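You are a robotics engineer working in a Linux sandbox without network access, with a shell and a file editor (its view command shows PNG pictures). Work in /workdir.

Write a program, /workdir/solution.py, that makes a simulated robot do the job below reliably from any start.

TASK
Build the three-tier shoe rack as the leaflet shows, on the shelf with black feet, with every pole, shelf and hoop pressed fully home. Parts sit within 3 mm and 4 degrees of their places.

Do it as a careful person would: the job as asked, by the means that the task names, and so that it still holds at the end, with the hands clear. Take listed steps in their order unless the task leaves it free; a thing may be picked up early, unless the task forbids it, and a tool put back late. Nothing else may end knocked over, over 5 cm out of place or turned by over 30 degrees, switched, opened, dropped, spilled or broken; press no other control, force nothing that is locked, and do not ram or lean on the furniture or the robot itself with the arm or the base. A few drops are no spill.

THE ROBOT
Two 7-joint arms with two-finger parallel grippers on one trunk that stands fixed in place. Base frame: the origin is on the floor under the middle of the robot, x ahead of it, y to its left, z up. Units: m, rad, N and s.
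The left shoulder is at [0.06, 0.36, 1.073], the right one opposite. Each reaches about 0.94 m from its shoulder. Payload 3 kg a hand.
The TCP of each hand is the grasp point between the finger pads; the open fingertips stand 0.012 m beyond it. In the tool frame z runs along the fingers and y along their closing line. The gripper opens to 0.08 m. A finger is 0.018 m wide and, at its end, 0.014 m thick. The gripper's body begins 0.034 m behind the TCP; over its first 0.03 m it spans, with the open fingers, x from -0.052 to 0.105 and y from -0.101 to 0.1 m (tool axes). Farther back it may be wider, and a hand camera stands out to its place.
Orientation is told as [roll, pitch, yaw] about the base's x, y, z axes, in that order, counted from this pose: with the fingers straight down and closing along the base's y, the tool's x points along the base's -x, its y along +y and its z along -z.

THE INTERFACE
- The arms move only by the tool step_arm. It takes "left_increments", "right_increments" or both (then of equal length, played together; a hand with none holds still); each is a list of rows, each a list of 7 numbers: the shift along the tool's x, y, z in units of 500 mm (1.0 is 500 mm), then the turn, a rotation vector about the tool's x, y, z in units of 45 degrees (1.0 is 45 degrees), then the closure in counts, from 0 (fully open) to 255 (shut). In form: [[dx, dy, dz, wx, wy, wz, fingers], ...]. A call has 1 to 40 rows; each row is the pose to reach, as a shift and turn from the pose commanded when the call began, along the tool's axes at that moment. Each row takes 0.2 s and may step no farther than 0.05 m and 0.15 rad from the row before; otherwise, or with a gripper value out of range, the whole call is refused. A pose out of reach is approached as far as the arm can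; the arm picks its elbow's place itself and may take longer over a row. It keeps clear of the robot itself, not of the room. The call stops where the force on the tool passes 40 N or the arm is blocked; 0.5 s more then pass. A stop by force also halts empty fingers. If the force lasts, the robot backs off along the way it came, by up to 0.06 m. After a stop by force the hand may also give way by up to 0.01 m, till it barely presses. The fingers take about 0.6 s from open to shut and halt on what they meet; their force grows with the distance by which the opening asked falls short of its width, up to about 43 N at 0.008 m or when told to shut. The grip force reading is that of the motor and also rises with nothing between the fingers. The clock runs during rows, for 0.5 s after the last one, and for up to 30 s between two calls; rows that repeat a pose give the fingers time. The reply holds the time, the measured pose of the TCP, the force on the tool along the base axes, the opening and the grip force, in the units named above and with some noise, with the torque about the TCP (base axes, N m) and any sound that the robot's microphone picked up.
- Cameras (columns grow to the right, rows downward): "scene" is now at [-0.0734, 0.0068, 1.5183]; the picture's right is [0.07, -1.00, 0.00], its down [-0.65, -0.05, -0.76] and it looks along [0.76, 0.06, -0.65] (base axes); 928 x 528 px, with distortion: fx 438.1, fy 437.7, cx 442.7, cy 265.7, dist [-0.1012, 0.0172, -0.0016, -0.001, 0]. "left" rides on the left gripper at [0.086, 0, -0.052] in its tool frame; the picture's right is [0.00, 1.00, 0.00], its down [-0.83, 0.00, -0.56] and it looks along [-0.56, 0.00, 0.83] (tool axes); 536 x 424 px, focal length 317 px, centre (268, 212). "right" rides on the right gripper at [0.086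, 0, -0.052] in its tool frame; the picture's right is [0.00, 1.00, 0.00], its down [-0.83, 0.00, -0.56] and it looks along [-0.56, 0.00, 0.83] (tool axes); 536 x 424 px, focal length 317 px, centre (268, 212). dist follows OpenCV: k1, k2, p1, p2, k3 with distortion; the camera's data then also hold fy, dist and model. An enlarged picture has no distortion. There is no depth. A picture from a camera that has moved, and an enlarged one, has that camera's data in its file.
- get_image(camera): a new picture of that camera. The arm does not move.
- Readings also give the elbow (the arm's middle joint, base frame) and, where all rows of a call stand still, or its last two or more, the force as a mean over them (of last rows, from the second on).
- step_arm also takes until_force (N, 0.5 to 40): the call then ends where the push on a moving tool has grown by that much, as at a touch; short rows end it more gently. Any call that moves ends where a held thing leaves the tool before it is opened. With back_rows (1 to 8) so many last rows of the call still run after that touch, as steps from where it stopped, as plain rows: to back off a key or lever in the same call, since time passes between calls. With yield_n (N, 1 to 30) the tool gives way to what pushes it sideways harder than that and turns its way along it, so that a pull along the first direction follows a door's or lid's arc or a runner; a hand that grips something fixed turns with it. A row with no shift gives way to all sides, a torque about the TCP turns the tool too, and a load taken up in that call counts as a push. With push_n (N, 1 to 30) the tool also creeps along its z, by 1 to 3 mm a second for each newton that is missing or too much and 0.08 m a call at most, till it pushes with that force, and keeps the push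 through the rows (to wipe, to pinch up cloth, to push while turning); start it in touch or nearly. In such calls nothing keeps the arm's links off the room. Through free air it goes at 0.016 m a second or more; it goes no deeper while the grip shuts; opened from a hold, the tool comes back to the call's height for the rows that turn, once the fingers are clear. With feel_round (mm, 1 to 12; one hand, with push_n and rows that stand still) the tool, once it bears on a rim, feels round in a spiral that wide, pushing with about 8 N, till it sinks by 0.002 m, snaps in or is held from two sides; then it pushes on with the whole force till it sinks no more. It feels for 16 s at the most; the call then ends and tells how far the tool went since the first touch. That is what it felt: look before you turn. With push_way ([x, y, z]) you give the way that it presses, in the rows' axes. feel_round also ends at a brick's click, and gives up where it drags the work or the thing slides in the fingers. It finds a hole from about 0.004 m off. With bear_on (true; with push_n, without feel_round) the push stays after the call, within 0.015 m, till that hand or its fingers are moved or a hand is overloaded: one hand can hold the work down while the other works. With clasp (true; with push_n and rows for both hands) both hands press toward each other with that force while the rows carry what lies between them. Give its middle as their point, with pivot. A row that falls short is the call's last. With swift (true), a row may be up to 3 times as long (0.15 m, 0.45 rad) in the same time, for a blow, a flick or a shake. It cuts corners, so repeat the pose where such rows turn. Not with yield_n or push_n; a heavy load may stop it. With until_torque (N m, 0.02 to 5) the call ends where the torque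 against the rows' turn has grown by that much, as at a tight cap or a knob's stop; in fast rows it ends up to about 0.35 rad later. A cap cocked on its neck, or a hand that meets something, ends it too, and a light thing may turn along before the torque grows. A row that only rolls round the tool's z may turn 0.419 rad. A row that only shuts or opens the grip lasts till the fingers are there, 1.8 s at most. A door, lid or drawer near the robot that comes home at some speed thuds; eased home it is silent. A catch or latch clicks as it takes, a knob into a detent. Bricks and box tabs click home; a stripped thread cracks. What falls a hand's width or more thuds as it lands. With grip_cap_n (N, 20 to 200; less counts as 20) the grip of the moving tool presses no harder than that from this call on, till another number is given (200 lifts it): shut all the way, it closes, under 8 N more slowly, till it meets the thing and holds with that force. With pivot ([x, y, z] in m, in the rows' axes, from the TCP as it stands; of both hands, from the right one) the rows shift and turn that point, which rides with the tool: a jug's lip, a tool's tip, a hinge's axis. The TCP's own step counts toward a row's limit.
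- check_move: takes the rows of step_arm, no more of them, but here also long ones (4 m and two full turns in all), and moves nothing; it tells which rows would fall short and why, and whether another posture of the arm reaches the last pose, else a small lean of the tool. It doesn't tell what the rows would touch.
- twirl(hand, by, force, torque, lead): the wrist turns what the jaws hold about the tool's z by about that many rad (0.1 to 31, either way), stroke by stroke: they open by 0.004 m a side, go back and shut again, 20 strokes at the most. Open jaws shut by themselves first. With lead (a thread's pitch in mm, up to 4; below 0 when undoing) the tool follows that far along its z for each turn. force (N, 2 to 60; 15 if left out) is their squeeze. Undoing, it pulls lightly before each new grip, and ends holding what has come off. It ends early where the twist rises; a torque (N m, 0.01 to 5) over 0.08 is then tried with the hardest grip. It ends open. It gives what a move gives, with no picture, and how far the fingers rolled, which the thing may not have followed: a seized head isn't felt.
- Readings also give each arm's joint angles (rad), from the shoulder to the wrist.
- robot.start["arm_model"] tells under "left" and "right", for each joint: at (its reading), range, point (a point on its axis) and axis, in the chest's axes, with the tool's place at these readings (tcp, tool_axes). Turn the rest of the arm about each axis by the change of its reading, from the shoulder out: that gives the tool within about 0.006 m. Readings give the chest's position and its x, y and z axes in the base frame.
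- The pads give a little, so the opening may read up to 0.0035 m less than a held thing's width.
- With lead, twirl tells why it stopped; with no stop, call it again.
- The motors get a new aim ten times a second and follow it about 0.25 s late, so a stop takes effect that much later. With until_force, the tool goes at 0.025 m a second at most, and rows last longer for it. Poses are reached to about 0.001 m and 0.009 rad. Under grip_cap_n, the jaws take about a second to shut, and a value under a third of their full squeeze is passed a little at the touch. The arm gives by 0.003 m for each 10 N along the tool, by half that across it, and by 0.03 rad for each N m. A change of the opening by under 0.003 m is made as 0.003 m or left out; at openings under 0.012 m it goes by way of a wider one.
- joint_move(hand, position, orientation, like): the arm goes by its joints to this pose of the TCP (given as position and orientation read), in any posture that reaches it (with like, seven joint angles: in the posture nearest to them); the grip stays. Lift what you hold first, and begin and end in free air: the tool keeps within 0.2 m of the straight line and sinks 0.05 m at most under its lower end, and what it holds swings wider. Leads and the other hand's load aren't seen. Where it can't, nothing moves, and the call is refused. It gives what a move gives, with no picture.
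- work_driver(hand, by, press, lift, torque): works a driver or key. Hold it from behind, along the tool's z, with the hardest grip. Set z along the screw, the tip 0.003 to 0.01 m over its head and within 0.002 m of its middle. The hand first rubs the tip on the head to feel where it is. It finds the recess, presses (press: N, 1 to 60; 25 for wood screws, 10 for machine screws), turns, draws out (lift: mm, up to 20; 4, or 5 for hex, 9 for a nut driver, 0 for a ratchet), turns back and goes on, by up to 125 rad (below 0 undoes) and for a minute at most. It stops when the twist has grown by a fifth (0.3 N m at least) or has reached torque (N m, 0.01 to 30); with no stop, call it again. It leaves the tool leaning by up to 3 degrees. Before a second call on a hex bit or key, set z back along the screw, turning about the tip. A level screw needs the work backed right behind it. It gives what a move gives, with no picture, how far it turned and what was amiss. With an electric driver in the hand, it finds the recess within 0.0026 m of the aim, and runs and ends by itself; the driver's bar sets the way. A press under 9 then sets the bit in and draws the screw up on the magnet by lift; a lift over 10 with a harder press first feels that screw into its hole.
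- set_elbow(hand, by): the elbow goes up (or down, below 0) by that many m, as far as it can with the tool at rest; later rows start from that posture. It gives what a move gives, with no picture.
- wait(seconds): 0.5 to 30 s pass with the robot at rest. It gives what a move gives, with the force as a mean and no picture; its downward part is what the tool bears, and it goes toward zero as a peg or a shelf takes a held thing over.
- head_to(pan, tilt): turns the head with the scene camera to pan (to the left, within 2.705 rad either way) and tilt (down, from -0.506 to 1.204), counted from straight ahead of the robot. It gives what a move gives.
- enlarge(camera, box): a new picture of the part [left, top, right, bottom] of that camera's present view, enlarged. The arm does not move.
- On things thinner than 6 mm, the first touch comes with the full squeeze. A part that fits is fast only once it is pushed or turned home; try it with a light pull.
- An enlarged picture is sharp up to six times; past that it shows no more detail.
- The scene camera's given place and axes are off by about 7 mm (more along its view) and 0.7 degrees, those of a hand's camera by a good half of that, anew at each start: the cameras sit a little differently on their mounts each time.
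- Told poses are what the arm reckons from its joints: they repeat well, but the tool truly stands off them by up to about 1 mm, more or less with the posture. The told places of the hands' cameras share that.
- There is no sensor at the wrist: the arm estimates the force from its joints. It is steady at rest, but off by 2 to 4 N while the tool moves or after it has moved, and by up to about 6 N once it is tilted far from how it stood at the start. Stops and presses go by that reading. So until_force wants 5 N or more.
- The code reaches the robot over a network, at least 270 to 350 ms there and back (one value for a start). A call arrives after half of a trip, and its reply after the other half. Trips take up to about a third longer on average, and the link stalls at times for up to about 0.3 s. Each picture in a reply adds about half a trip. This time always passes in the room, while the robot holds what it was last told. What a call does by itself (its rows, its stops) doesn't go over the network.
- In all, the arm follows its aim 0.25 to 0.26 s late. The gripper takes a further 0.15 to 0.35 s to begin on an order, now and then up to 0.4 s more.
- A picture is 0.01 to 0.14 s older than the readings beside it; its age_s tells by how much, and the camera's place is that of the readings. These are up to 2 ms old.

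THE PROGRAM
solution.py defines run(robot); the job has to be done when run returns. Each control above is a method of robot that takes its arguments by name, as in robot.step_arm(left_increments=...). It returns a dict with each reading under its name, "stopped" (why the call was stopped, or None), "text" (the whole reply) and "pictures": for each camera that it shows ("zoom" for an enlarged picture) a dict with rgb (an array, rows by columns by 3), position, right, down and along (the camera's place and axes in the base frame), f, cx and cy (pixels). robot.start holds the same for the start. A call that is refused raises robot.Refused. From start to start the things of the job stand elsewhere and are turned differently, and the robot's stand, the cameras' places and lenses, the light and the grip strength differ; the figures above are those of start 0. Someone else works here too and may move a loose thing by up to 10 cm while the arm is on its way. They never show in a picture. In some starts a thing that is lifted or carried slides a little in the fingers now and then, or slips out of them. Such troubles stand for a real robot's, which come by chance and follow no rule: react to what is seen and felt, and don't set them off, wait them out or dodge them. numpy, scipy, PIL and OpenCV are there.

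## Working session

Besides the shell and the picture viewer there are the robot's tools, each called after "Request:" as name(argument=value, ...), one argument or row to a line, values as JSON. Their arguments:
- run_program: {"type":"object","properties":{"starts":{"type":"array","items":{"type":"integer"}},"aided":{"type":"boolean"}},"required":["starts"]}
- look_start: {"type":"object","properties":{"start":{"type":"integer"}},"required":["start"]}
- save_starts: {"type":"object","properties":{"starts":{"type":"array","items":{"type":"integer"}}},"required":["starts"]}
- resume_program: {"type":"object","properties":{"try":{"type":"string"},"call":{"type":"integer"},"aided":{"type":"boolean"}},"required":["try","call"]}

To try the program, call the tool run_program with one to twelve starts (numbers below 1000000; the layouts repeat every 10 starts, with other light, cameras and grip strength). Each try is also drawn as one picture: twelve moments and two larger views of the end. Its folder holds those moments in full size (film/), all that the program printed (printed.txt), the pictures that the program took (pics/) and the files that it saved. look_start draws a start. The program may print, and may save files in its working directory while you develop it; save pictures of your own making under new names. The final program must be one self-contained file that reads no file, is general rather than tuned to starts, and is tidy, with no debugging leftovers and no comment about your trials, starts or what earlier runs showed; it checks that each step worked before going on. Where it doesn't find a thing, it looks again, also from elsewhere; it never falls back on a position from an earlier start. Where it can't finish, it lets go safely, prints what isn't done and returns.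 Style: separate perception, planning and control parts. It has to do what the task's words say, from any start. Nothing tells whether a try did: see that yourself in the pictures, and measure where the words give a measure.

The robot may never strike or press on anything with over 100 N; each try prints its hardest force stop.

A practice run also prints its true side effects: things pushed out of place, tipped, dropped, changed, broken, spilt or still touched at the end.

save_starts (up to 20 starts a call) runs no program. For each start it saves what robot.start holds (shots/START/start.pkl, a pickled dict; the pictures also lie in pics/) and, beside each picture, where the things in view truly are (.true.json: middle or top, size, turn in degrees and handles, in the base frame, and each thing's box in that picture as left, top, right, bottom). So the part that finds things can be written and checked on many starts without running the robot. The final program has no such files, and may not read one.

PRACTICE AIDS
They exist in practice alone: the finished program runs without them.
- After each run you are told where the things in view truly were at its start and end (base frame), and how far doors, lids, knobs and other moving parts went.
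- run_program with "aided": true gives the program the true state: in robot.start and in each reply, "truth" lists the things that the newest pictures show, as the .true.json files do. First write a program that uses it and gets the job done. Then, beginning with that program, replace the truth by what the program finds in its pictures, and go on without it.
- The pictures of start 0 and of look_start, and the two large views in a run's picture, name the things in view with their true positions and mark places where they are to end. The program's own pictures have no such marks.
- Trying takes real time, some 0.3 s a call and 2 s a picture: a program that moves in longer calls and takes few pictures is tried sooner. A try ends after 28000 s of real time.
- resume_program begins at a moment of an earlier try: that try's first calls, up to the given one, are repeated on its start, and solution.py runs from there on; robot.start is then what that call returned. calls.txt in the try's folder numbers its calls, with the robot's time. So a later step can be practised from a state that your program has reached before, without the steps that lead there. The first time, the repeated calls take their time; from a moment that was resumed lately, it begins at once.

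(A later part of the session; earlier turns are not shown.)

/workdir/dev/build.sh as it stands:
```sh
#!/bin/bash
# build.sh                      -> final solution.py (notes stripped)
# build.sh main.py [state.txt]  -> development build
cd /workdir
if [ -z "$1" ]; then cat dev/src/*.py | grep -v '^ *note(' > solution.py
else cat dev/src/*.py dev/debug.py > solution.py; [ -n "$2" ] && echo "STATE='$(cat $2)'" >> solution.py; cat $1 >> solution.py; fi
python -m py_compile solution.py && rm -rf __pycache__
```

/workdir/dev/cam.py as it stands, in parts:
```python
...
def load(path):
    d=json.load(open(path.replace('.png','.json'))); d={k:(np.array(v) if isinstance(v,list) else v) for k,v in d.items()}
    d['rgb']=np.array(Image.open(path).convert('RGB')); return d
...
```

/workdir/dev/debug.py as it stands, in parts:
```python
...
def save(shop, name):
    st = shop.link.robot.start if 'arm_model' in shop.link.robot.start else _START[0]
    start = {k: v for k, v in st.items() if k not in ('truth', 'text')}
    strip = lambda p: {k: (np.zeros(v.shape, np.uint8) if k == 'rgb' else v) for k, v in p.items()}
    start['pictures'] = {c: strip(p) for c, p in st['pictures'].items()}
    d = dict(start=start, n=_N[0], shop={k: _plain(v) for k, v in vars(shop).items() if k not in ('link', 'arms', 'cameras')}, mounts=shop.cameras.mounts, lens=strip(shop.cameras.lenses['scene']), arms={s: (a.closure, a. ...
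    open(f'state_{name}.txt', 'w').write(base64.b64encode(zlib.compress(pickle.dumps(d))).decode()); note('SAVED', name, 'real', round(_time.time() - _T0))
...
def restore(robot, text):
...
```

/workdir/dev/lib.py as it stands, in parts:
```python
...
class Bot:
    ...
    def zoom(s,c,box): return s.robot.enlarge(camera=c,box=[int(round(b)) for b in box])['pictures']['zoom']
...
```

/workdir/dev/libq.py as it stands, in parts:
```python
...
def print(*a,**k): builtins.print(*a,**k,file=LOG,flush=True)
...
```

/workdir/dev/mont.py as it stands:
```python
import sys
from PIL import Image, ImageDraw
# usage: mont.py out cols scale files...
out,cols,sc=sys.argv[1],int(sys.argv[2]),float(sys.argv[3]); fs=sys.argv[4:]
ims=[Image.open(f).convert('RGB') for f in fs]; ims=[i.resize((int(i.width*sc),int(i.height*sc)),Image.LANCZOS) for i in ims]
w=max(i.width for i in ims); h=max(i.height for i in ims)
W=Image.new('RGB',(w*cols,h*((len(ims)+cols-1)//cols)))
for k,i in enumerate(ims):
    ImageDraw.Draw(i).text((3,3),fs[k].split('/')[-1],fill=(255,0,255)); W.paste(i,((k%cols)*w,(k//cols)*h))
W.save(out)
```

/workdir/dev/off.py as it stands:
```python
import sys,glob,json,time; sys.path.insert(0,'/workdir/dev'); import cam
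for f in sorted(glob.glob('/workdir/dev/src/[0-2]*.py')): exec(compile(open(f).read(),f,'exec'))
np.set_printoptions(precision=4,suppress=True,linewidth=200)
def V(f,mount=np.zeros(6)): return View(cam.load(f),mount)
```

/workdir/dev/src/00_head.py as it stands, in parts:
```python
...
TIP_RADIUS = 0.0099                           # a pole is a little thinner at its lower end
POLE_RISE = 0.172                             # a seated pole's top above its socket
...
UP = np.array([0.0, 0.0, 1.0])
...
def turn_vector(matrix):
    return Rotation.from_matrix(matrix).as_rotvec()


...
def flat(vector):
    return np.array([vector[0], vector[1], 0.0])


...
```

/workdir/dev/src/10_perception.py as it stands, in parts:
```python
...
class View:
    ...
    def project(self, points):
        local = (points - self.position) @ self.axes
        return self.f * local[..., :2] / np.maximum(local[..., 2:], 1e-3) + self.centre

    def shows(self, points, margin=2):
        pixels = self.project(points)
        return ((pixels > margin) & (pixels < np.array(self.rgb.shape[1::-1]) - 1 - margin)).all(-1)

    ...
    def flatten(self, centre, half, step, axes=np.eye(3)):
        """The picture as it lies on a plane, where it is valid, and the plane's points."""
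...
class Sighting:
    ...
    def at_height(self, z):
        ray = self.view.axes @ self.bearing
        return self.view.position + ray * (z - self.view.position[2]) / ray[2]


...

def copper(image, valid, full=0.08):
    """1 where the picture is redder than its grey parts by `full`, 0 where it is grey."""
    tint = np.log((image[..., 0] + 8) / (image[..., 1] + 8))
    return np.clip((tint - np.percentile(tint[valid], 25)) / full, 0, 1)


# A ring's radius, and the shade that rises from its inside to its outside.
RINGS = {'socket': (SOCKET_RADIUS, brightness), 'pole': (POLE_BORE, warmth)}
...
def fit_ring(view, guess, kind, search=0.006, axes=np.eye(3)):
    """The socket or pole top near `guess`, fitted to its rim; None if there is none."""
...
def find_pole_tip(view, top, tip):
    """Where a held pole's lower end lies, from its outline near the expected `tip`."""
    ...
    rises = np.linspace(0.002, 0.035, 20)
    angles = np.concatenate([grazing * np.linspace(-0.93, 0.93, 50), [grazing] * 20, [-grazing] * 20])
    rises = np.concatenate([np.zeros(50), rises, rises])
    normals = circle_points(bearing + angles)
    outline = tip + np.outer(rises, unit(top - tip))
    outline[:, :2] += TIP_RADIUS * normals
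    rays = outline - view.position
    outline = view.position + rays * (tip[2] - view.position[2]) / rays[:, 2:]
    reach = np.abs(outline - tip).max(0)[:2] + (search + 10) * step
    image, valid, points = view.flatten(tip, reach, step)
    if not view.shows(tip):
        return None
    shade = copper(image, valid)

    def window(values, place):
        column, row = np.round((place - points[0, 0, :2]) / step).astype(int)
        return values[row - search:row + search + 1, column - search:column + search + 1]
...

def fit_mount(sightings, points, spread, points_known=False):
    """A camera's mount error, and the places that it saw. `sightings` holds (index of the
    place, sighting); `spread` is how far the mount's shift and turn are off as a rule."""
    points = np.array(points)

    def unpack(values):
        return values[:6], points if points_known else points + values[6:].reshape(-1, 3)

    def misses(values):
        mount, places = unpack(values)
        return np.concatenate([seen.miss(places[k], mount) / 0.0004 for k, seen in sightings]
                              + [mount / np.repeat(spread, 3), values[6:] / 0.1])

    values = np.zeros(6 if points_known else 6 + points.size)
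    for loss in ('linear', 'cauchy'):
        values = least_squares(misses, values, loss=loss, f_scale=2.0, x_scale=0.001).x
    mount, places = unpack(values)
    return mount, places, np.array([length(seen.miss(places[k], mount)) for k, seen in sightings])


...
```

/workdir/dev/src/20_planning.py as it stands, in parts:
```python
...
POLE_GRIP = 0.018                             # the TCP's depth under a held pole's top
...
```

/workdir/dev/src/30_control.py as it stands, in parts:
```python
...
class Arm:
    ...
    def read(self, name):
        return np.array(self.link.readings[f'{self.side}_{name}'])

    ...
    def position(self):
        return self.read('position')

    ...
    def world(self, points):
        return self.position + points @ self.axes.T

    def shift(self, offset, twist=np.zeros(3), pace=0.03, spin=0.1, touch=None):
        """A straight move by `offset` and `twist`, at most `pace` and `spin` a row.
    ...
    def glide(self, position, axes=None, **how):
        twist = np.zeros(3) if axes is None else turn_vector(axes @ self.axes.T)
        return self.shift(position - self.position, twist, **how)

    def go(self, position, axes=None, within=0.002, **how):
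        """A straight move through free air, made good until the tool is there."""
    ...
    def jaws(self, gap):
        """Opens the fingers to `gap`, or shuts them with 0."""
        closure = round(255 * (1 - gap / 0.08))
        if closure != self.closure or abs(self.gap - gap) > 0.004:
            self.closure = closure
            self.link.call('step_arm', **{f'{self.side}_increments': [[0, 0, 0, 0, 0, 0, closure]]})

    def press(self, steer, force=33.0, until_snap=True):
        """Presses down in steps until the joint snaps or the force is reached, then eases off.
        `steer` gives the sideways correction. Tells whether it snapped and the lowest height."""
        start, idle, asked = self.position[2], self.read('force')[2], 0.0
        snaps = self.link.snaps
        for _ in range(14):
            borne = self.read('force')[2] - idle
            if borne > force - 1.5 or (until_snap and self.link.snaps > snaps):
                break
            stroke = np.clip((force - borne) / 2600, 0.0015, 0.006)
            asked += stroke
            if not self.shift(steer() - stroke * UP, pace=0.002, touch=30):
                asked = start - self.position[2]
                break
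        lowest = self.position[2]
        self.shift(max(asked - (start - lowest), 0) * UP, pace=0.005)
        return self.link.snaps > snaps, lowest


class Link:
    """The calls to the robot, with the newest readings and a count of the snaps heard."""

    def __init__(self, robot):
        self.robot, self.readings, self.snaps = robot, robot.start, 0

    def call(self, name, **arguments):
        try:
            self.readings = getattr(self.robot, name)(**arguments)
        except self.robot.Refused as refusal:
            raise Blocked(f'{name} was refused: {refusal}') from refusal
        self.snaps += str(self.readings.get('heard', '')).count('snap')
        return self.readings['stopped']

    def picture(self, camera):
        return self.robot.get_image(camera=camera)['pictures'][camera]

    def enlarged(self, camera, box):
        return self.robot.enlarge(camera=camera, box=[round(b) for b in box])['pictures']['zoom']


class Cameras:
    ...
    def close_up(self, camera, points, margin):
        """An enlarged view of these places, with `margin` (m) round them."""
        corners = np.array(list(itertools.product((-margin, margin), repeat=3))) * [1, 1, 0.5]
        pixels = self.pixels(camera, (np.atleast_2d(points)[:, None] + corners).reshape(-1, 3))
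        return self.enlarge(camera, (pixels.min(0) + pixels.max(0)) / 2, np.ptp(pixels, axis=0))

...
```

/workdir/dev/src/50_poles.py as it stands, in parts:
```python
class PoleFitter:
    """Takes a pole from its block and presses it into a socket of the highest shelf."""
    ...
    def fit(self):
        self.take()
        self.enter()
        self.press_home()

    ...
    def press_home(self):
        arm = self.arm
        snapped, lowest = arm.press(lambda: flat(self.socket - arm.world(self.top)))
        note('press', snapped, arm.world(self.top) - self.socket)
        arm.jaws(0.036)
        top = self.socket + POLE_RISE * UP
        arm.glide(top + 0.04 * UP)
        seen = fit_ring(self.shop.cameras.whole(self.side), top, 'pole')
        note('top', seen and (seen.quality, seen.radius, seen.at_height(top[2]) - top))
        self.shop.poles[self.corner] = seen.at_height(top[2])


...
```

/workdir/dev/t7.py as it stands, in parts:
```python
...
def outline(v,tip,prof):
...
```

```bash
cd /workdir && R=$(ls -d runs/*|tail -1); sed -n '/^38 /,/^76 /p' $R/log.txt | cut -c1-175; ls $R/pics/*zoom.png | tail -4; python dev/mont.py /tmp/m.png 2 1.0 $(ls $R/pics/*zoom.png | tail -4)
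```

```text
38 step_ l 65.4 [0.7934, 0.2698, 0.9833] [0.002, -0.176, 0.433] F [0.8, 0.9, 0.0] M [-0.05, 0.23, -0.21] g 0.0221 q [0.25, 0.6, -0.13, 1.48, -0.03, 0.92, 0.59]  
39 step_ l 67.4 [0.8524, 0.2069, 0.984] [-0.004, -0.175, -0.087] F [-0.5, 0.3, 1.3] M [-0.12, 0.16, -0.21] g 0.0221 q [0.19, 0.87, 0.01, 1.02, -0.03, 1.08, 0.12]  
# 40 tip score 0.6674
# 40 look (0.7667 0.0106 [ 0.0006 -0.0001  0.    ]) [0.0004 0.     0.    ]
41 step_ l 69.9 [0.8515, 0.2064, 0.9631] [-0.001, -0.173, -0.092] F [1.2, 1.1, 1.4] M [-0.2, 0.32, -0.25] g 0.0221 q [0.19, 0.88, 0.01, 1.06, -0.03, 1.03, 0.11]  
42 step_ l 71.7 [0.8514, 0.2058, 0.9541] [-0.003, -0.174, -0.092] F [1.1, 0.7, 0.5] M [-0.19, 0.14, -0.08] g 0.0221 q [0.19, 0.88, 0.01, 1.07, -0.03, 1.02, 0.12]  
43 step_ l 75.8 [0.8522, 0.2063, 0.943] [-0.003, -0.174, -0.092] F [0.3, -0.1, 1.4] M [-0.09, 0.11, -0.17] g 0.0221 q [0.19, 0.9, 0.01, 1.07, -0.03, 1.0, 0.11] STOP stopped in
# 43 enter 0.0059 [ 0.0004 -0.0002 -0.0059] [0.0005 0.0003 0.1821]
44 step_ l 77.4 [0.8523, 0.2061, 0.9424] [-0.001, -0.174, -0.092] F [-0.2, 0.2, 9.0] M [-0.01, 0.24, -0.21] g 0.0221 q [0.19, 0.9, 0.01, 1.07, -0.03, 1.0, 0.11]  
45 step_ l 79.1 [0.8516, 0.2062, 0.9388] [-0.002, -0.18, -0.093] F [-0.2, 0.2, 11.1] M [0.09, 0.21, -0.12] g 0.0221 q [0.19, 0.9, 0.01, 1.09, -0.03, 0.98, 0.12]  
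46 step_ l 80.7 [0.8519, 0.2058, 0.9376] [0.0, -0.178, -0.094] F [-1.6, 0.7, 18.3] M [0.12, 0.44, -0.12] g 0.0221 q [0.19, 0.9, 0.01, 1.08, -0.03, 0.98, 0.12]  
47 step_ l 82.4 [0.8526, 0.2053, 0.9353] [0.002, -0.18, -0.094] F [-2.3, 0.9, 24.1] M [0.2, 0.55, -0.15] g 0.0221 q [0.19, 0.91, 0.01, 1.08, -0.03, 0.98, 0.12]  
48 step_ l 83.8 [0.852, 0.2057, 0.9328] [0.0, -0.187, -0.094] F [-1.9, 0.1, 25.6] M [0.18, 0.27, -0.04] g 0.0221 q [0.19, 0.9, 0.01, 1.1, -0.03, 0.96, 0.12]  {'heard': 'snap'}
49 step_ l 85.5 [0.8513, 0.2061, 0.9329] [-0.001, -0.181, -0.092] F [0.1, -0.7, 1.6] M [0.14, -0.2, -0.01] g 0.0221 q [0.19, 0.9, 0.01, 1.1, -0.03, 0.96, 0.12]  
# 49 press True [-0.0006  0.0001  0.172 ]
50 step_ l 86.9 [0.8506, 0.2062, 0.9326] [-0.004, -0.171, -0.092] F [-0.5, -1.0, 1.4] M [0.14, 0.05, 0.01] g 0.0361 q [0.19, 0.9, 0.01, 1.09, -0.03, 0.98, 0.12]  
51 step_ l 88.2 [0.8519, 0.2065, 0.9919] [-0.004, -0.171, -0.092] F [-0.5, 0.8, 0.5] M [-0.06, 0.11, 0.08] g 0.0361 q [0.19, 0.86, 0.01, 1.01, -0.03, 1.1, 0.11]  
# 52 top (1.0000 0.0094 [-0.0025  0.0009  0.    ])
# 52 plan left [0.7387 0.2703 0.9283] [0.6756 0.2054 0.7793] tilt 0.0000 cam [-1.  0.  0.] room 0.0200
53 step_ l 89.8 [0.8519, 0.2063, 1.01] [-0.003, -0.169, -0.093] F [0.3, 1.5, 0.7] M [-0.18, -0.01, -0.24] g 0.0361 q [0.19, 0.86, 0.01, 0.97, -0.03, 1.14, 0.11]  
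54 joint l 92.0 [0.7386, 0.2706, 1.0115] [-0.002, 0.0, 0.0] F [0.4, 0.0, 0.6] M [-0.03, 0.23, -0.03] g 0.0361 q [0.13, 0.47, -0.0, 1.57, 0.0, 1.1, 0.13]  
55 step_ l 93.2 [0.7385, 0.2698, 0.9687] [0.0, 0.0, 0.0] F [0.0, 0.9, 1.7] M [-0.02, 0.13, -0.13] g 0.0361 q [0.13, 0.51, -0.0, 1.61, 0.0, 1.02, 0.13]  
57 step_ l 94.8 [0.7398, 0.2704, 0.9462] [-0.002, 0.0, 0.0] F [0.0, 0.8, 0.3] M [-0.02, 0.24, 0.01] g 0.0361 q [0.13, 0.54, -0.0, 1.62, 0.0, 0.97, 0.13]  
58 step_ l 97.3 [0.7391, 0.2702, 0.9101] [0.0, 0.0, 0.0] F [-0.1, -0.6, 0.5] M [0.06, 0.01, -0.05] g 0.0361 q [0.13, 0.59, -0.0, 1.65, 0.0, 0.91, 0.13]  
59 step_ l 98.7 [0.7392, 0.2702, 0.9101] [0.0, 0.0, 0.0] F [-0.1, -0.6, 0.3] M [0.07, 0.0, -0.07] g 0.0226 q [0.13, 0.59, -0.0, 1.65, 0.0, 0.91, 0.13]  
60 step_ l 100.2 [0.7397, 0.2704, 0.945] [0.0, 0.002, 0.0] F [0.4, -0.4, -0.1] M [0.1, 0.24, -0.16] g 0.0226 q [0.13, 0.55, -0.0, 1.63, 0.0, 0.97, 0.13]  
61 step_ l 101.4 [0.7394, 0.2703, 0.9838] [0.0, 0.002, 0.0] F [0.4, 0.7, -0.4] M [0.05, 0.22, -0.21] g 0.0226 q [0.13, 0.5, -0.0, 1.6, 0.0, 1.05, 0.13]  
62 step_ l 103.2 [0.6748, 0.2057, 0.9841] [0.0, 0.001, -0.122] F [-0.2, -0.1, 0.7] M [0.04, 0.09, -0.06] g 0.0226 q [0.2, 0.34, 0.05, 1.83, -0.02, 0.97, 0.14]  
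# 63 tip score 0.4545
# 63 look (0.7250 0.0106 [-0.0013  0.0005  0.    ]) [0.0006 0.0008 0.    ]
64 step_ l 105.6 [0.6741, 0.205, 0.9631] [0.002, -0.005, -0.121] F [-0.7, -0.3, 0.7] M [-0.06, 0.08, -0.13] g 0.0226 q [0.21, 0.37, 0.04, 1.86, -0.02, 0.91, 0.14]  
65 step_ l 107.6 [0.6721, 0.2053, 0.9536] [0.002, -0.003, -0.121] F [-0.1, 0.7, 0.2] M [-0.16, 0.09, -0.05] g 0.0226 q [0.21, 0.37, 0.04, 1.88, -0.03, 0.89, 0.14]  
66 step_ l 111.3 [0.673, 0.2051, 0.9434] [0.002, -0.003, -0.121] F [-0.5, 0.8, 0.9] M [-0.08, 0.26, -0.21] g 0.0226 q [0.21, 0.39, 0.04, 1.88, -0.03, 0.87, 0.14] STOP stopped 
# 66 enter 0.0057 [ 0.0003  0.0002 -0.0057] [-0.0009 -0.0009  0.1823]
67 step_ l 112.9 [0.6736, 0.2055, 0.9425] [0.0, -0.002, -0.12] F [-1.9, 0.1, 9.7] M [-0.07, 0.5, -0.21] g 0.0226 q [0.2, 0.39, 0.05, 1.87, -0.02, 0.87, 0.14]  
68 step_ l 114.6 [0.6744, 0.2057, 0.9385] [-0.002, 0.0, -0.122] F [-2.3, -0.2, 13.0] M [0.07, 0.53, -0.27] g 0.0226 q [0.2, 0.4, 0.05, 1.87, -0.02, 0.87, 0.14]  
69 step_ l 116.2 [0.675, 0.2053, 0.9368] [0.0, -0.003, -0.12] F [-2.6, 0.5, 20.8] M [0.13, 0.49, -0.25] g 0.0226 q [0.2, 0.41, 0.05, 1.87, -0.02, 0.86, 0.14]  
70 step_ l 117.7 [0.6752, 0.2057, 0.9365] [-0.002, -0.01, -0.122] F [-2.6, 0.4, 29.2] M [0.09, 0.54, -0.21] g 0.0226 q [0.2, 0.4, 0.05, 1.88, -0.02, 0.85, 0.14]  
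71 step_ l 118.9 [0.6748, 0.2057, 0.9363] [-0.002, -0.016, -0.122] F [-2.2, 1.2, 31.1] M [0.0, 0.4, -0.22] g 0.0226 q [0.2, 0.4, 0.04, 1.89, -0.02, 0.84, 0.14]  
72 step_ l 120.0 [0.6744, 0.206, 0.9363] [-0.002, -0.019, -0.122] F [-1.6, 0.7, 32.1] M [0.03, 0.25, -0.26] g 0.0226 q [0.2, 0.4, 0.05, 1.89, -0.02, 0.83, 0.14]  
73 step_ l 121.0 [0.6744, 0.2055, 0.936] [0.0, -0.021, -0.12] F [-1.6, 1.4, 32.9] M [0.06, 0.2, -0.29] g 0.0226 q [0.2, 0.4, 0.04, 1.89, -0.03, 0.83, 0.14]  
74 step_ l 122.8 [0.6702, 0.207, 0.9358] [0.002, -0.005, -0.117] F [0.7, -0.2, -1.1] M [-0.13, 0.19, -0.14] g 0.0226 q [0.2, 0.39, 0.04, 1.9, -0.03, 0.85, 0.14]  {'heard': 'sn
# 74 press True [-0.0038  0.001   0.1747]
75 step_ l 124.3 [0.6706, 0.2072, 0.9366] [0.002, -0.005, -0.127] F [1.1, -0.1, 0.0] M [-0.04, 0.21, -0.17] g 0.0356 q [0.2, 0.39, 0.05, 1.9, -0.03, 0.85, 0.14]  
76 step_ l 125.5 [0.6743, 0.2058, 0.991] [0.002, -0.005, -0.127] F [0.4, -0.6, 0.0] M [0.14, 0.34, 0.0] g 0.0356 q [0.2, 0.33, 0.05, 1.84, -0.02, 0.97, 0.13]  
runs/016_start4/pics/049_zoom.png
runs/016_start4/pics/078_zoom.png
runs/016_start4/pics/111_zoom.png
runs/016_start4/pics/138_zoom.png
```

View /tmp/m.png

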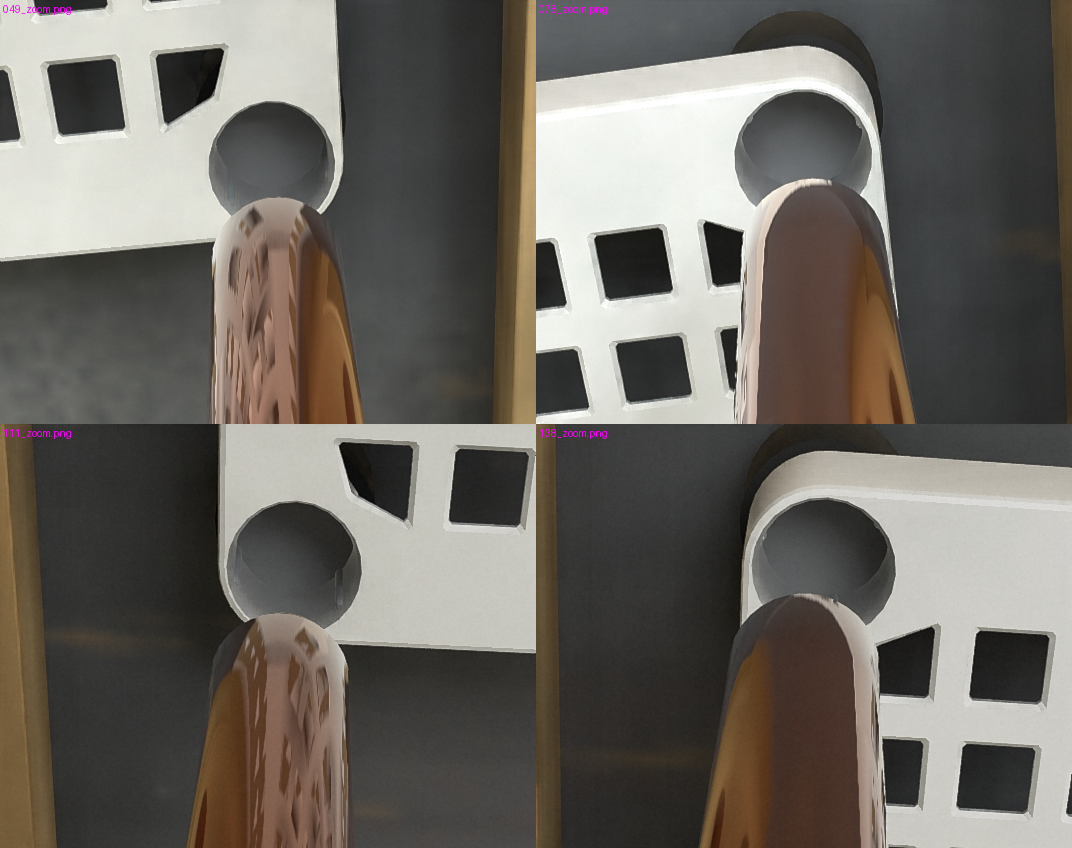

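```bash
cd /workdir && python -c "
import json;d=json.load(open('shots/4/pics/000_scene.true.json'));print(json.dumps(d)[:900])"; python - <<'E'
import numpy as np,cv2,glob
from PIL import Image
out=[]
for f in sorted(glob.glob('/workdir/runs/016_start4/pics/*zoom.png'))[-3:]:
    im=np.asarray(Image.open(f).convert('RGB'),np.float32)
    b=cv2.GaussianBlur(im,(0,0),1.0)
    r=np.log((b[...,0]+8)/(b[...,1]+8))
    print(np.percentile(r,[10,30,50,70,90]))
    out.append(np.clip((r+0.1)/0.3,0,1)[:,120:420]*255)
Image.fromarray(np.uint8(np.hstack(out))).save('/tmp/m.png')
E
sed -n 1,60p dev/lib.py | grep -n -A28 "class Kin"
```

```text
{"time_s": 0.0, "things": [{"name": "footed shelf", "centre": [0.765, -0.035, 0.76], "size": [0.508, 0.203, 0.039], "yaw": -90.0, "tilt": 0, "foot_top_z": [0.74, 0.779], "box": [382, 236, 591, 311]}, {"name": "grid shelf", "centre": [0.85, 0.422, 0.787], "size": [0.505, 0.2, 0.036], "yaw": 0.0, "tilt": 0, "foot_top_z": [0.769, 0.805], "box": [248, 184, 374, 304]}, {"name": "wood-topped shelf", "centre": [0.85, -0.492, 0.788], "size": [0.505, 0.2, 0.039], "yaw": 0.0, "tilt": 0, "foot_top_z": [0.769, 0.808], "box": [607, 215, 730, 332]}, {"name": "copper pole", "centre": [0.63, 0.27, 0.834], "size": [0.023, 0.022, 0.188], "yaw": -90.0, "tilt": 0, "foot_top_z": [0.74, 0.928], "box": [341, 242, 360, 301]}, {"name": "copper pole", "centre": [0.685, 0.27, 0.834], "size": [0.023, 0.022, 0.188], "yaw": -90.0, "tilt": 0, "foot_top_z": [0.74, 0.928], "box": [348, 227, 366, 285]}, {"name": "copper 
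[-0.03422661 -0.02411348 -0.013055   -0.00175939  0.21243189]
[-0.0074766   0.00318091  0.00991208  0.03237225  0.21926015]
[-0.01174653  0.00273295  0.01036652  0.04982325  0.28872725]
15:class Kin:
16-    def __init__(s,start,hand):
17-        m=start['arm_model'][hand]; s.at=np.array(m['at']); s.rng=np.array(m['range'])
18-        s.pt=np.array(m['point'])+start['chest position']; s.ax=np.array(m['axis']); s.ax/=np.linalg.norm(s.ax,axis=1)[:,None]
19-        s.tcp=np.array(m['tcp'])+start['chest position']; s.R=np.array(m['tool_axes']).T
20-        s.K=[np.cross(np.eye(3),a) for a in s.ax]
21-    def fk(s,q):
22-        R=np.eye(3); t=np.zeros(3); P=[];A=[]
23-        for i in range(7):
24-            P.append(R@s.pt[i]+t); A.append(R@s.ax[i]); a=q[i]-s.at[i]; K=s.K[i]
25-            Ri=np.eye(3)+np.sin(a)*K+(1-np.cos(a))*K@K
26-            t=t+R@(s.pt[i]-Ri@s.pt[i]); R=R@Ri
27-        return R@s.tcp+t,R@s.R,np.array(P),np.array(A)
28-    def ik(s,p,R,q0,it=80,margin=0.03,null=0.1):
29-        q=np.array(q0,float); lo=s.rng[:,0]+margin; hi=s.rng[:,1]-margin; lo[3]=0.5; mid=(lo+hi)/2; half=(hi-lo)/2
30-        for k in range(it):
31-            x,Rx,P,A=s.fk(q); e=np.r_[p-x,0.3*cv2.Rodrigues(R@Rx.T)[0][:,0]]
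32-            if np.linalg.norm(e)<2e-4 and (k>it//2 or not null): break
33-            J=np.r_[np.cross(A,x-P).T,0.3*A.T]
34-            Ji=J.T@np.linalg.inv(J@J.T+1e-4*np.eye(6)); dq=Ji@e
35-            if null and k<it//2: dq+=(np.eye(7)-Ji@J)@(-null*((q-mid)/half)**5*3)
36-            q=np.clip(q+dq*min(1,0.3/np.abs(dq).max()),lo,hi)
37-        return q,np.linalg.norm(e)
38-    def margin(s,q):
39-        m=np.minimum(q-s.rng[:,0],s.rng[:,1]-q); m[3]=min(m[3],q[3]-0.467); return m.min()
40-class Bot:
41-    def __init__(s,robot):
42-        s.robot=robot; s.r=robot.start; s.grip={h:(0 if s.r[h+'_finger_gap']>0.07 else 255) for h in('left','right')}
43-        s.kin={h:Kin(robot.start,h) for h in s.grip} if 'arm_model' in robot.start else None
```

View /tmp/m.png

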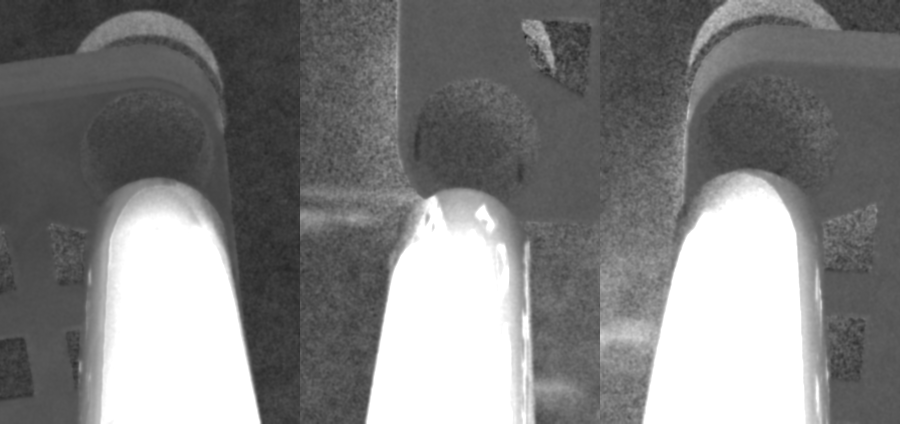

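```bash
cd /workdir && python - <<'E'
p='dev/src/10_perception.py'; s=open(p).read()
old=s[s.index("def copper("):s.index("# A ring's radius, and the shade")]
s=s.replace(old,'''def copper(image, valid):
    """1 where the picture is clearly redder than its grey parts, 0 where it is grey."""
    tint = np.log((image[..., 0] + 8) / (image[..., 1] + 8))
    return np.clip((tint - np.percentile(tint[valid], 25) - 0.03) / 0.08, 0, 1)


''')
old=s[s.index("    reach = np.abs(outline - tip)"):s.index("def fit_mount")]
new='''    reach = np.abs(outline - tip).max(0)[:2] + (search + 25) * step
    if not view.shows(tip):
        return None
    image, valid, points = view.flatten(tip, reach, step)
    tinted = copper(image, valid)

    def window(values, place):
        column, row = np.round((place - points[0, 0, :2]) / step).astype(int)
        return values[row - search:row + search + 1, column - search:column + search + 1]

    # The shiny pole mirrors many edges; its outline is the edge with copper on one side only.
    score = 0
    for place, out in zip(outline[:, :2], 0.001 * normals):
        edge = np.linalg.norm(window(image, place + out / 4) - window(image, place - out / 4), axis=-1)
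        outside = window(tinted, place + out / 2)
        score += window(valid, place + out) / len(outline) * (
            edge / (edge + 15) * (1 - outside) + 0.3 * (window(tinted, place - 2 * out) - outside))
    row, column = np.unravel_index(score.argmax(), score.shape)
    note('tip score', score.max())
    if score.max() < 0.3 or max(abs(row - search), abs(column - search)) == search:
        return None
    return tip + step * np.array([column - search, row - search, 0])


'''
s=s.replace(old,new); open(p,'w').write(s)
E
cat > dev/t8.py <<'E'
exec(open('/workdir/dev/off.py').read())
def note(*a): print(*a)
import re
from PIL import Image
def mounts(run):
    m=[np.array([float(x) for x in re.search(r'\[(.*?)\]',l).group(1).split()]) for l in open(f'/workdir/runs/{run}/log.txt') if 'mount' in l]
    return {'l':m[1],'r':m[3],'s':m[4]}
out=[]
for run,n,h,tcp,dz in (('015_start4','048','l',[0.852,0.2063,0.9827],.1687),('015_start4','055','l',[0.8462,0.2061,0.9825],.1687),('016_start4','049','l',[0.8524, 0.2069, 0.984],.17),('016_start4','078','l',[0.6748, 0.2057, 0.9841],.17),('016_start4','111','r',[0.8534,-0.2749,0.9841],.17),('016_start4','138','r',[0.6774,-0.2756,0.9841],.17)):
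    v=V(f'/workdir/runs/{run}/pics/{n}_zoom.png',mounts(run)[h]); tcp=np.array(tcp)
    tip=tcp-dz*UP; t=find_pole_tip(v,tcp+0.018*UP,tip); print(n,t-tip)
    im=cv2.resize(np.uint8(v.rgb),None,fx=2,fy=2,interpolation=cv2.INTER_CUBIC)
    for a in np.linspace(0,6.28,30):
        p=(v.project(t+TIP_RADIUS*np.array([np.cos(a),np.sin(a),0]))+0.5)*2-0.5; cv2.circle(im,(int(round(p[0])),int(round(p[1]))),1,(0,255,0),-1)
    c=np.int32(v.project(t)*2); out.append(im[c[1]-170:c[1]+130,c[0]-170:c[0]+170])
Image.fromarray(np.vstack([np.hstack(out[:3]),np.hstack(out[3:])])).save('/tmp/m.png')
E
python dev/t8.py
```

```text
tip score 0.9271905902359224
048 [ 0.0009 -0.0004  0.    ]
tip score 0.9395347227652869
055 [ 0.0005 -0.0006  0.    ]
tip score 0.9202599015500812
049 [ 0.0009 -0.0005  0.    ]
tip score 1.0775567563043695
078 [0.001 0.001 0.   ]
tip score 0.9102220707469523
111 [-0.0004  0.0016  0.    ]
tip score 0.9008428241643643
138 [-0.0017  0.0001  0.    ]
```

View /tmp/m.png

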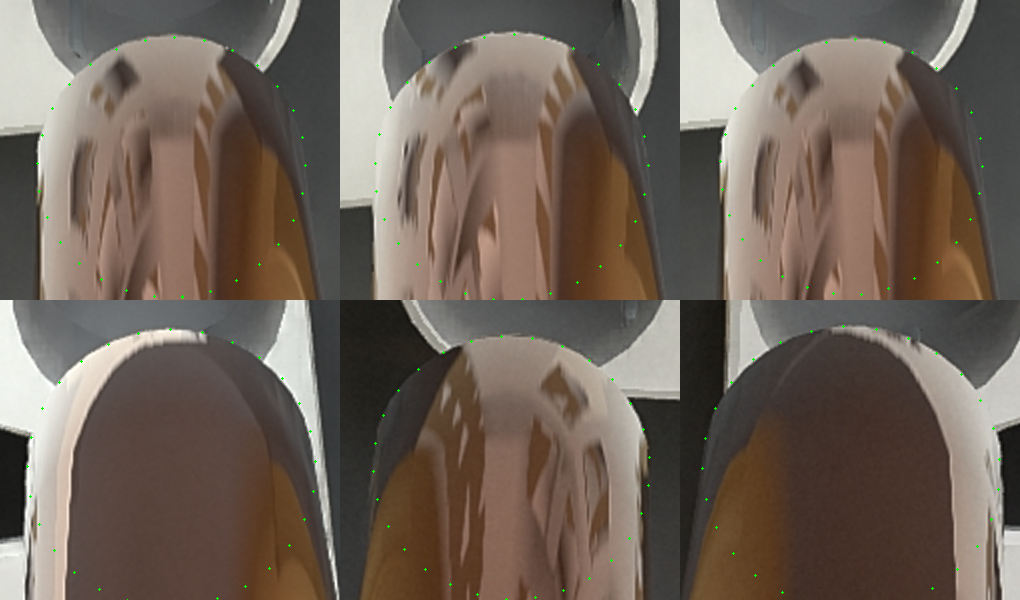

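```bash
cd /workdir && python - <<'E'
p='dev/src/30_control.py'; s=open(p).read()
old=s[s.index("    def press(self, steer"):s.index("class Link:")]
new='''    def press(self, force=33.0):
        """Presses straight down in steps until a joint snaps or the force is reached, then eases
        off. The arm bends under the load, which is made good step by step and then taken back.
        Tells whether it snapped, and the lowest height."""
        start, axes, idle = self.position, self.axes, self.read('force')[2]
        offset, twist, snaps = np.zeros(3), np.zeros(3), self.link.snaps
        for _ in range(14):
            borne = self.read('force')[2] - idle
            if borne > force - 1.5 or self.link.snaps > snaps:
                break
            step = flat(start - self.position) - np.clip((force - borne) / 3000, 0.0015, 0.005) * UP
            bend = turn_vector(axes @ self.axes.T)
            if not self.shift(step, bend, pace=0.002, touch=30):
                return self.link.snaps > snaps, self.position[2]
            offset, twist = offset + step, twist + bend
        lowest = self.position[2]
        self.shift((lowest - start[2]) * UP - offset, -twist, pace=0.005)
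        return self.link.snaps > snaps, lowest


'''
s=s.replace(old,new); open(p,'w').write(s)
p='dev/src/50_poles.py'; s=open(p).read()
s=s.replace('''        snapped, lowest = arm.press(lambda: flat(self.socket - arm.world(self.top)))''','''        arm.shift(flat(self.socket - arm.world(self.top)))
        snapped, lowest = arm.press()''')
open(p,'w').write(s)
E
cat > dev/m2.py <<'E'
def lean(shop, side, socket):
    global TIP_RADIUS
    arm=shop.arms[side]; top=socket+POLE_RISE*UP
    v=shop.cameras.close_up(side,[top],0.02); s=fit_ring(v,top,'pole'); top=s.at_height(top[2])
    TIP_RADIUS=0.011; b=find_pole_tip(shop.cameras.close_up(side,[socket],0.02),top,socket); TIP_RADIUS=0.0099
    note('LEAN', flat(top-b)*1e3, 'base', (b-socket)*1e3); return top,b
def run(robot):
    shop=restore(robot,STATE)
    for far in (True,False):
        f=PoleFitter(shop,'left',far); f.fit(); top,b=lean(shop,'left',f.socket)
    arm=f.arm
    for d in ([0.003,0,0],[0,0.003,0],[-0.003,-0.003,0]):
        arm.go(top+0.018*UP,within=0.0006); arm.glide(top-POLE_GRIP*UP,pace=0.005); arm.jaws(0)
        arm.shift(-0.005*UP,pace=0.002)
        for k in range(3): arm.shift(np.array(d)/3)
        arm.shift(0.005*UP,pace=0.002); arm.jaws(0.036); arm.glide(top+0.04*UP); top,b=lean(shop,'left',f.socket)
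E
dev/build.sh dev/m2.py runs/016_start4/state_ready.txt
```

```text
(no output)
```

Request:
resume_program(
  try="016_start4",
  call=28,
  aided=true,
)

```text
start 4: the program ran to its end; ended at 176 s after 94 calls; force stops 0; side effects: none; picture: runs/017_start4/film.png
truly, at the start (base frame, m): footed shelf middle [0.765, -0.035, 0.76], turned -90.0 degrees; grid shelf middle [0.85, 0.422, 0.787], turned 0.0 degrees; wood-topped shelf middle [0.85, -0.492, 0.788], turned 0.0 degrees; copper pole middle [0.63, 0.27, 0.834], turned -90.0 degrees; copper pole middle [0.685, 0.27, 0.834], turned -90.0 degrees; copper pole middle [0.74, 0.27, 0.834], turned -90.0 degrees; copper pole middle [0.795, 0.27, 0.834], turned -90.0 degrees; copper pole middle [0.63, -0.34, 0.834], turned -90.0 degrees; copper pole middle [0.685, -0.34, 0.834], turned -90.0 degrees; copper pole middle [0.74, -0.34, 0.834], turned -90.0 degrees; copper pole middle [0.795, -0.34, 0.834], turned -90.0 degrees; copper hoop middle [0.955, 0.27, 0.802], turned -90.0 degrees; copper hoop middle [0.955, -0.34, 0.802], turned -90.0 degrees; drying block middle [0.835, -0.34, 0.754], turned -90.0 degrees; drying rest middle [0.85, -0.492, 0.762], turned -90.0 degrees; drying block middle [0.835, 0.27, 0.754], turned -90.0 degrees
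truly, at the end (base frame, m): footed shelf middle [0.764, -0.034, 0.76], turned -90.0 degrees; grid shelf middle [0.85, 0.422, 0.787], turned 0.0 degrees; wood-topped shelf middle [0.85, -0.492, 0.788], turned 0.0 degrees; copper pole middle [0.63, 0.27, 0.834], turned -90.0 degrees; copper pole middle [0.685, 0.27, 0.834], turned -90.0 degrees; copper pole middle [0.677, 0.207, 0.857], turned -97.0 degrees; copper pole middle [0.852, 0.207, 0.857], turned -120.0 degrees; copper pole middle [0.63, -0.34, 0.834], turned -90.0 degrees; copper pole middle [0.685, -0.34, 0.834], turned -90.0 degrees; copper pole middle [0.74, -0.34, 0.834], turned -90.0 degrees; copper pole middle [0.795, -0.34, 0.834], turned -90.0 degrees; copper hoop middle [0.955, 0.27, 0.802], turned -90.0 degrees; copper hoop middle [0.955, -0.34, 0.802], turned -90.0 degrees; drying block middle [0.835, 0.27, 0.754], turned -90.0 degrees; drying rest middle [0.85, 0.422, 0.762], turned -90.0 degrees
```

```bash
cd /workdir && R=$(ls -d runs/*|tail -1); echo $R; sed -n '/^# 4. enter/,$p' $R/log.txt | grep -v "tip score" | sed -e 's/ q \[.*\] / /' -e 's/step_ l //' | cut -c1-150 | awk 'NR<14 || NR>27'
```

```text
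runs/017_start4
# 42 enter 0.0064 [ 0.0003  0.0001 -0.0064] [-0.0014  0.0007  0.1816]
43 74.3 [0.8513, 0.2067, 0.9429] [-0.002, -0.176, -0.096] F [-0.5, -0.6, 1.8] M [0.11, 0.18, -0.24] g 0.0221  
44 75.7 [0.8512, 0.2067, 0.9429] [-0.002, -0.178, -0.096] F [-0.8, -0.2, 8.8] M [0.13, 0.24, -0.23] g 0.0221  
45 77.2 [0.8515, 0.2066, 0.9391] [-0.002, -0.178, -0.096] F [-0.8, -0.7, 10.6] M [0.09, 0.4, -0.06] g 0.0221  
46 78.6 [0.8522, 0.2058, 0.9382] [0.004, -0.178, -0.096] F [-0.6, -1.0, 15.4] M [0.15, 0.33, 0.0] g 0.0221  
47 80.1 [0.8519, 0.207, 0.9371] [-0.004, -0.183, -0.096] F [-0.5, -0.3, 20.0] M [0.07, 0.21, 0.0] g 0.0221  
48 81.5 [0.8521, 0.2067, 0.9361] [0.0, -0.181, -0.096] F [-1.3, 0.1, 25.0] M [0.24, 0.19, -0.04] g 0.0221  
49 82.8 [0.8519, 0.2066, 0.9328] [-0.002, -0.183, -0.096] F [0.9, 0.6, 24.0] M [0.2, -0.01, -0.09] g 0.0221  {'heard': 'snap'}
50 84.4 [0.8519, 0.206, 0.9331] [0.002, -0.183, -0.098] F [-0.5, -0.7, 0.8] M [-0.1, 0.16, -0.03] g 0.0221  
# 50 press True [-0.0001 -0.      0.1718]
51 85.9 [0.8516, 0.2065, 0.9331] [0.001, -0.173, -0.098] F [0.2, 0.4, 0.7] M [0.05, 0.13, 0.06] g 0.0361  
52 87.1 [0.8515, 0.2058, 0.991] [0.001, -0.173, -0.098] F [0.5, 0.8, 1.3] M [-0.2, 0.3, -0.28] g 0.0361  
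# 53 top (1.0000 0.0094 [-0.0004  0.0011  0.    ])
69 107.7 [0.6744, 0.2043, 0.9638] [0.005, 0.0, -0.117] F [-0.4, 0.3, 0.3] M [-0.08, 0.1, -0.03] g 0.0226  
70 109.6 [0.6744, 0.2051, 0.9544] [0.006, 0.0, -0.115] F [0.8, 0.2, 0.7] M [-0.1, 0.28, -0.15] g 0.0226  
71 113.4 [0.6744, 0.2048, 0.9438] [0.006, -0.001, -0.115] F [1.3, 0.9, 1.0] M [-0.03, 0.21, -0.13] g 0.0226 STOP stopped in row 15 (left hand): the fo
# 71 enter 0.0057 [ 0.0005 -0.0001 -0.0057] [-0.0015 -0.0016  0.1823]
72 114.5 [0.6752, 0.2056, 0.9438] [0.0, 0.004, -0.117] F [-0.2, 0.1, 1.6] M [-0.09, 0.31, -0.17] g 0.0226  
73 115.9 [0.6756, 0.2056, 0.9437] [0.0, 0.003, -0.115] F [-1.0, -0.1, 9.7] M [-0.03, 0.46, -0.17] g 0.0226  
74 117.3 [0.6751, 0.2055, 0.9393] [0.002, -0.002, -0.115] F [-0.1, -1.0, 11.1] M [0.08, 0.31, -0.2] g 0.0226  
75 118.8 [0.6758, 0.2061, 0.9384] [-0.002, 0.0, -0.124] F [-1.6, 0.0, 17.8] M [0.03, 0.4, -0.14] g 0.0226  
76 120.3 [0.6765, 0.2054, 0.9366] [0.001, 0.002, -0.115] F [-2.9, -0.3, 21.8] M [-0.07, 0.3, -0.14] g 0.0226  
77 121.7 [0.6754, 0.2052, 0.9331] [0.004, -0.007, -0.115] F [-1.1, 0.3, 22.3] M [-0.01, 0.11, -0.05] g 0.0226  {'heard': 'snap'}
78 123.2 [0.6757, 0.2057, 0.933] [0.002, -0.005, -0.117] F [-0.7, -0.2, 0.7] M [-0.33, 0.09, -0.13] g 0.0226  
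# 78 press True [-0.0003 -0.0006  0.1715]
79 124.6 [0.6757, 0.2065, 0.9329] [0.002, -0.005, -0.117] F [-0.1, 0.2, 0.3] M [-0.09, 0.01, -0.13] g 0.0356  
80 125.9 [0.6755, 0.206, 0.992] [0.002, -0.005, -0.117] F [0.4, -0.4, 0.1] M [0.13, 0.25, -0.24] g 0.0356  
# 81 top (0.9917 0.0095 [-0.0011  0.0009  0.    ])
# 83 LEAN [-1.1876  0.4816  0.    ] base [0.3 0.3 0. ]
84 128.6 [0.6748, 0.2074, 0.9688] [0.002, -0.002, -0.117] F [-0.1, 0.7, 0.6] M [-0.15, 0.22, -0.11] g 0.0356  
85 129.7 [0.6748, 0.2071, 0.9693] [0.002, 0.0, -0.117] F [0.1, 0.8, 0.4] M [-0.07, 0.15, -0.22] g 0.0356  
86 132.1 [0.6748, 0.207, 0.9335] [0.002, 0.0, -0.117] F [1.2, 0.3, 1.8] M [0.05, 0.27, -0.12] g 0.0356  
87 133.6 [0.6747, 0.2069, 0.9331] [0.002, 0.0, -0.117] F [1.1, 0.1, 1.6] M [0.05, 0.26, -0.11] g 0.0226  
88 135.0 [0.6751, 0.2068, 0.9331] [0.002, 0.002, -0.117] F [-0.7, 0.9, 10.4] M [0.1, 0.43, -0.11] g 0.0226  
89 136.1 [0.6762, 0.2066, 0.9331] [0.004, 0.006, -0.117] F [-2.0, 0.8, 9.2] M [0.07, 0.57, -0.06] g 0.0226  
90 137.2 [0.6768, 0.2063, 0.9331] [0.004, 0.007, -0.117] F [-2.9, 0.9, 9.2] M [0.03, 0.62, -0.07] g 0.0226  
91 138.2 [0.6776, 0.2061, 0.9331] [0.004, 0.009, -0.119] F [-3.9, 0.8, 9.7] M [0.07, 0.65, -0.06] g 0.0226  
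92 139.7 [0.6775, 0.2061, 0.9331] [0.003, 0.004, -0.117] F [0.0, 0.1, 1.3] M [0.02, 0.39, -0.09] g 0.0226  
93 141.2 [0.6779, 0.2062, 0.9332] [0.003, 0.004, -0.117] F [-0.1, 0.4, 1.2] M [-0.08, 0.2, -0.17] g 0.0356  
94 142.4 [0.6749, 0.2078, 0.9919] [0.002, -0.002, -0.119] F [1.3, 0.4, -0.6] M [-0.16, 0.16, -0.15] g 0.0356  
# 96 LEAN [ 2.1382 -0.2624  0.    ] base [0.8 0.8 0. ]
97 144.7 [0.6779, 0.2066, 0.9694] [0.003, 0.0, -0.119] F [-0.5, 0.1, 1.6] M [-0.06, 0.14, -0.02] g 0.0356  
98 145.7 [0.6792, 0.2069, 0.9689] [0.003, 0.0, -0.119] F [-0.3, 0.1, 1.3] M [-0.17, 0.14, -0.04] g 0.0356  
99 146.8 [0.678, 0.2068, 0.9693] [0.003, 0.0, -0.119] F [-0.2, -0.2, 0.8] M [-0.15, 0.12, 0.01] g 0.0356  
100 149.2 [0.6786, 0.2065, 0.9336] [0.003, -0.002, -0.119] F [0.6, 0.4, 1.1] M [-0.02, 0.26, -0.11] g 0.0356  
101 150.7 [0.6785, 0.2065, 0.9332] [0.003, 0.0, -0.119] F [0.6, 0.6, 1.2] M [0.0, 0.28, -0.03] g 0.0226  
102 152.1 [0.6788, 0.2063, 0.9332] [0.003, 0.0, -0.119] F [-1.6, 1.1, 10.1] M [0.07, 0.44, -0.07] g 0.0226  
103 153.2 [0.679, 0.2064, 0.9332] [0.002, 0.0, -0.119] F [-1.6, -0.1, 10.0] M [0.03, 0.44, -0.07] g 0.0226  
104 154.3 [0.6791, 0.2072, 0.933] [-0.002, 0.0, -0.119] F [-1.4, -1.5, 9.7] M [-0.04, 0.45, 0.02] g 0.0226  
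105 155.3 [0.6793, 0.2075, 0.933] [-0.003, -0.002, -0.119] F [-1.6, -1.9, 9.7] M [-0.1, 0.46, 0.0] g 0.0226  
106 156.8 [0.6793, 0.2094, 0.9331] [-0.005, -0.004, -0.121] F [1.0, -1.7, 0.5] M [-0.26, 0.32, -0.27] g 0.0226  
107 158.2 [0.6792, 0.2095, 0.9331] [0.003, -0.001, -0.12] F [0.9, 0.2, 0.3] M [0.0, 0.38, -0.06] g 0.0356  
108 159.5 [0.6779, 0.2069, 0.9917] [0.005, -0.001, -0.12] F [0.5, 1.0, 1.3] M [-0.12, 0.23, -0.22] g 0.0356  
# 110 LEAN [2.8239 2.2585 0.    ] base [0.8 1.7 0. ]
111 161.7 [0.6798, 0.2103, 0.9694] [0.003, -0.001, -0.12] F [0.6, 0.2, 1.0] M [0.02, -0.02, -0.16] g 0.0356  
112 164.1 [0.6791, 0.2101, 0.933] [0.003, -0.001, -0.12] F [-0.3, 0.8, 1.4] M [-0.21, 0.08, -0.14] g 0.0356  
113 165.6 [0.679, 0.21, 0.9328] [0.003, -0.001, -0.12] F [-0.3, 0.8, 1.5] M [-0.23, 0.09, -0.16] g 0.0226  
114 167.1 [0.6793, 0.2099, 0.9328] [0.005, -0.001, -0.12] F [-2.3, 1.5, 10.4] M [-0.18, 0.24, -0.14] g 0.0226  
115 168.1 [0.6792, 0.2098, 0.9328] [0.005, -0.003, -0.12] F [-0.6, 1.4, 10.1] M [-0.19, 0.18, -0.14] g 0.0226  
116 169.2 [0.6783, 0.2089, 0.9328] [0.009, -0.007, -0.121] F [1.7, 2.0, 9.7] M [-0.03, 0.18, -0.15] g 0.0226  
117 170.2 [0.6778, 0.2082, 0.9327] [0.014, -0.01, -0.12] F [2.1, 3.6, 10.5] M [0.08, 0.06, -0.2] g 0.0226  
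118 171.7 [0.6767, 0.2078, 0.9327] [0.012, -0.008, -0.119] F [1.6, 2.4, 1.9] M [0.09, -0.14, -0.15] g 0.0226  
119 173.1 [0.6767, 0.2078, 0.9327] [0.002, 0.0, -0.117] F [1.1, 1.3, 0.9] M [-0.05, 0.17, -0.15] g 0.0356  
120 174.3 [0.6791, 0.2102, 0.9916] [0.002, 0.002, -0.117] F [0.3, 0.1, 1.0] M [-0.03, 0.25, -0.21] g 0.0356  
# 122 LEAN [ 1.9293 -0.0498  0.    ] base [-0.7  2.2  0. ]
```

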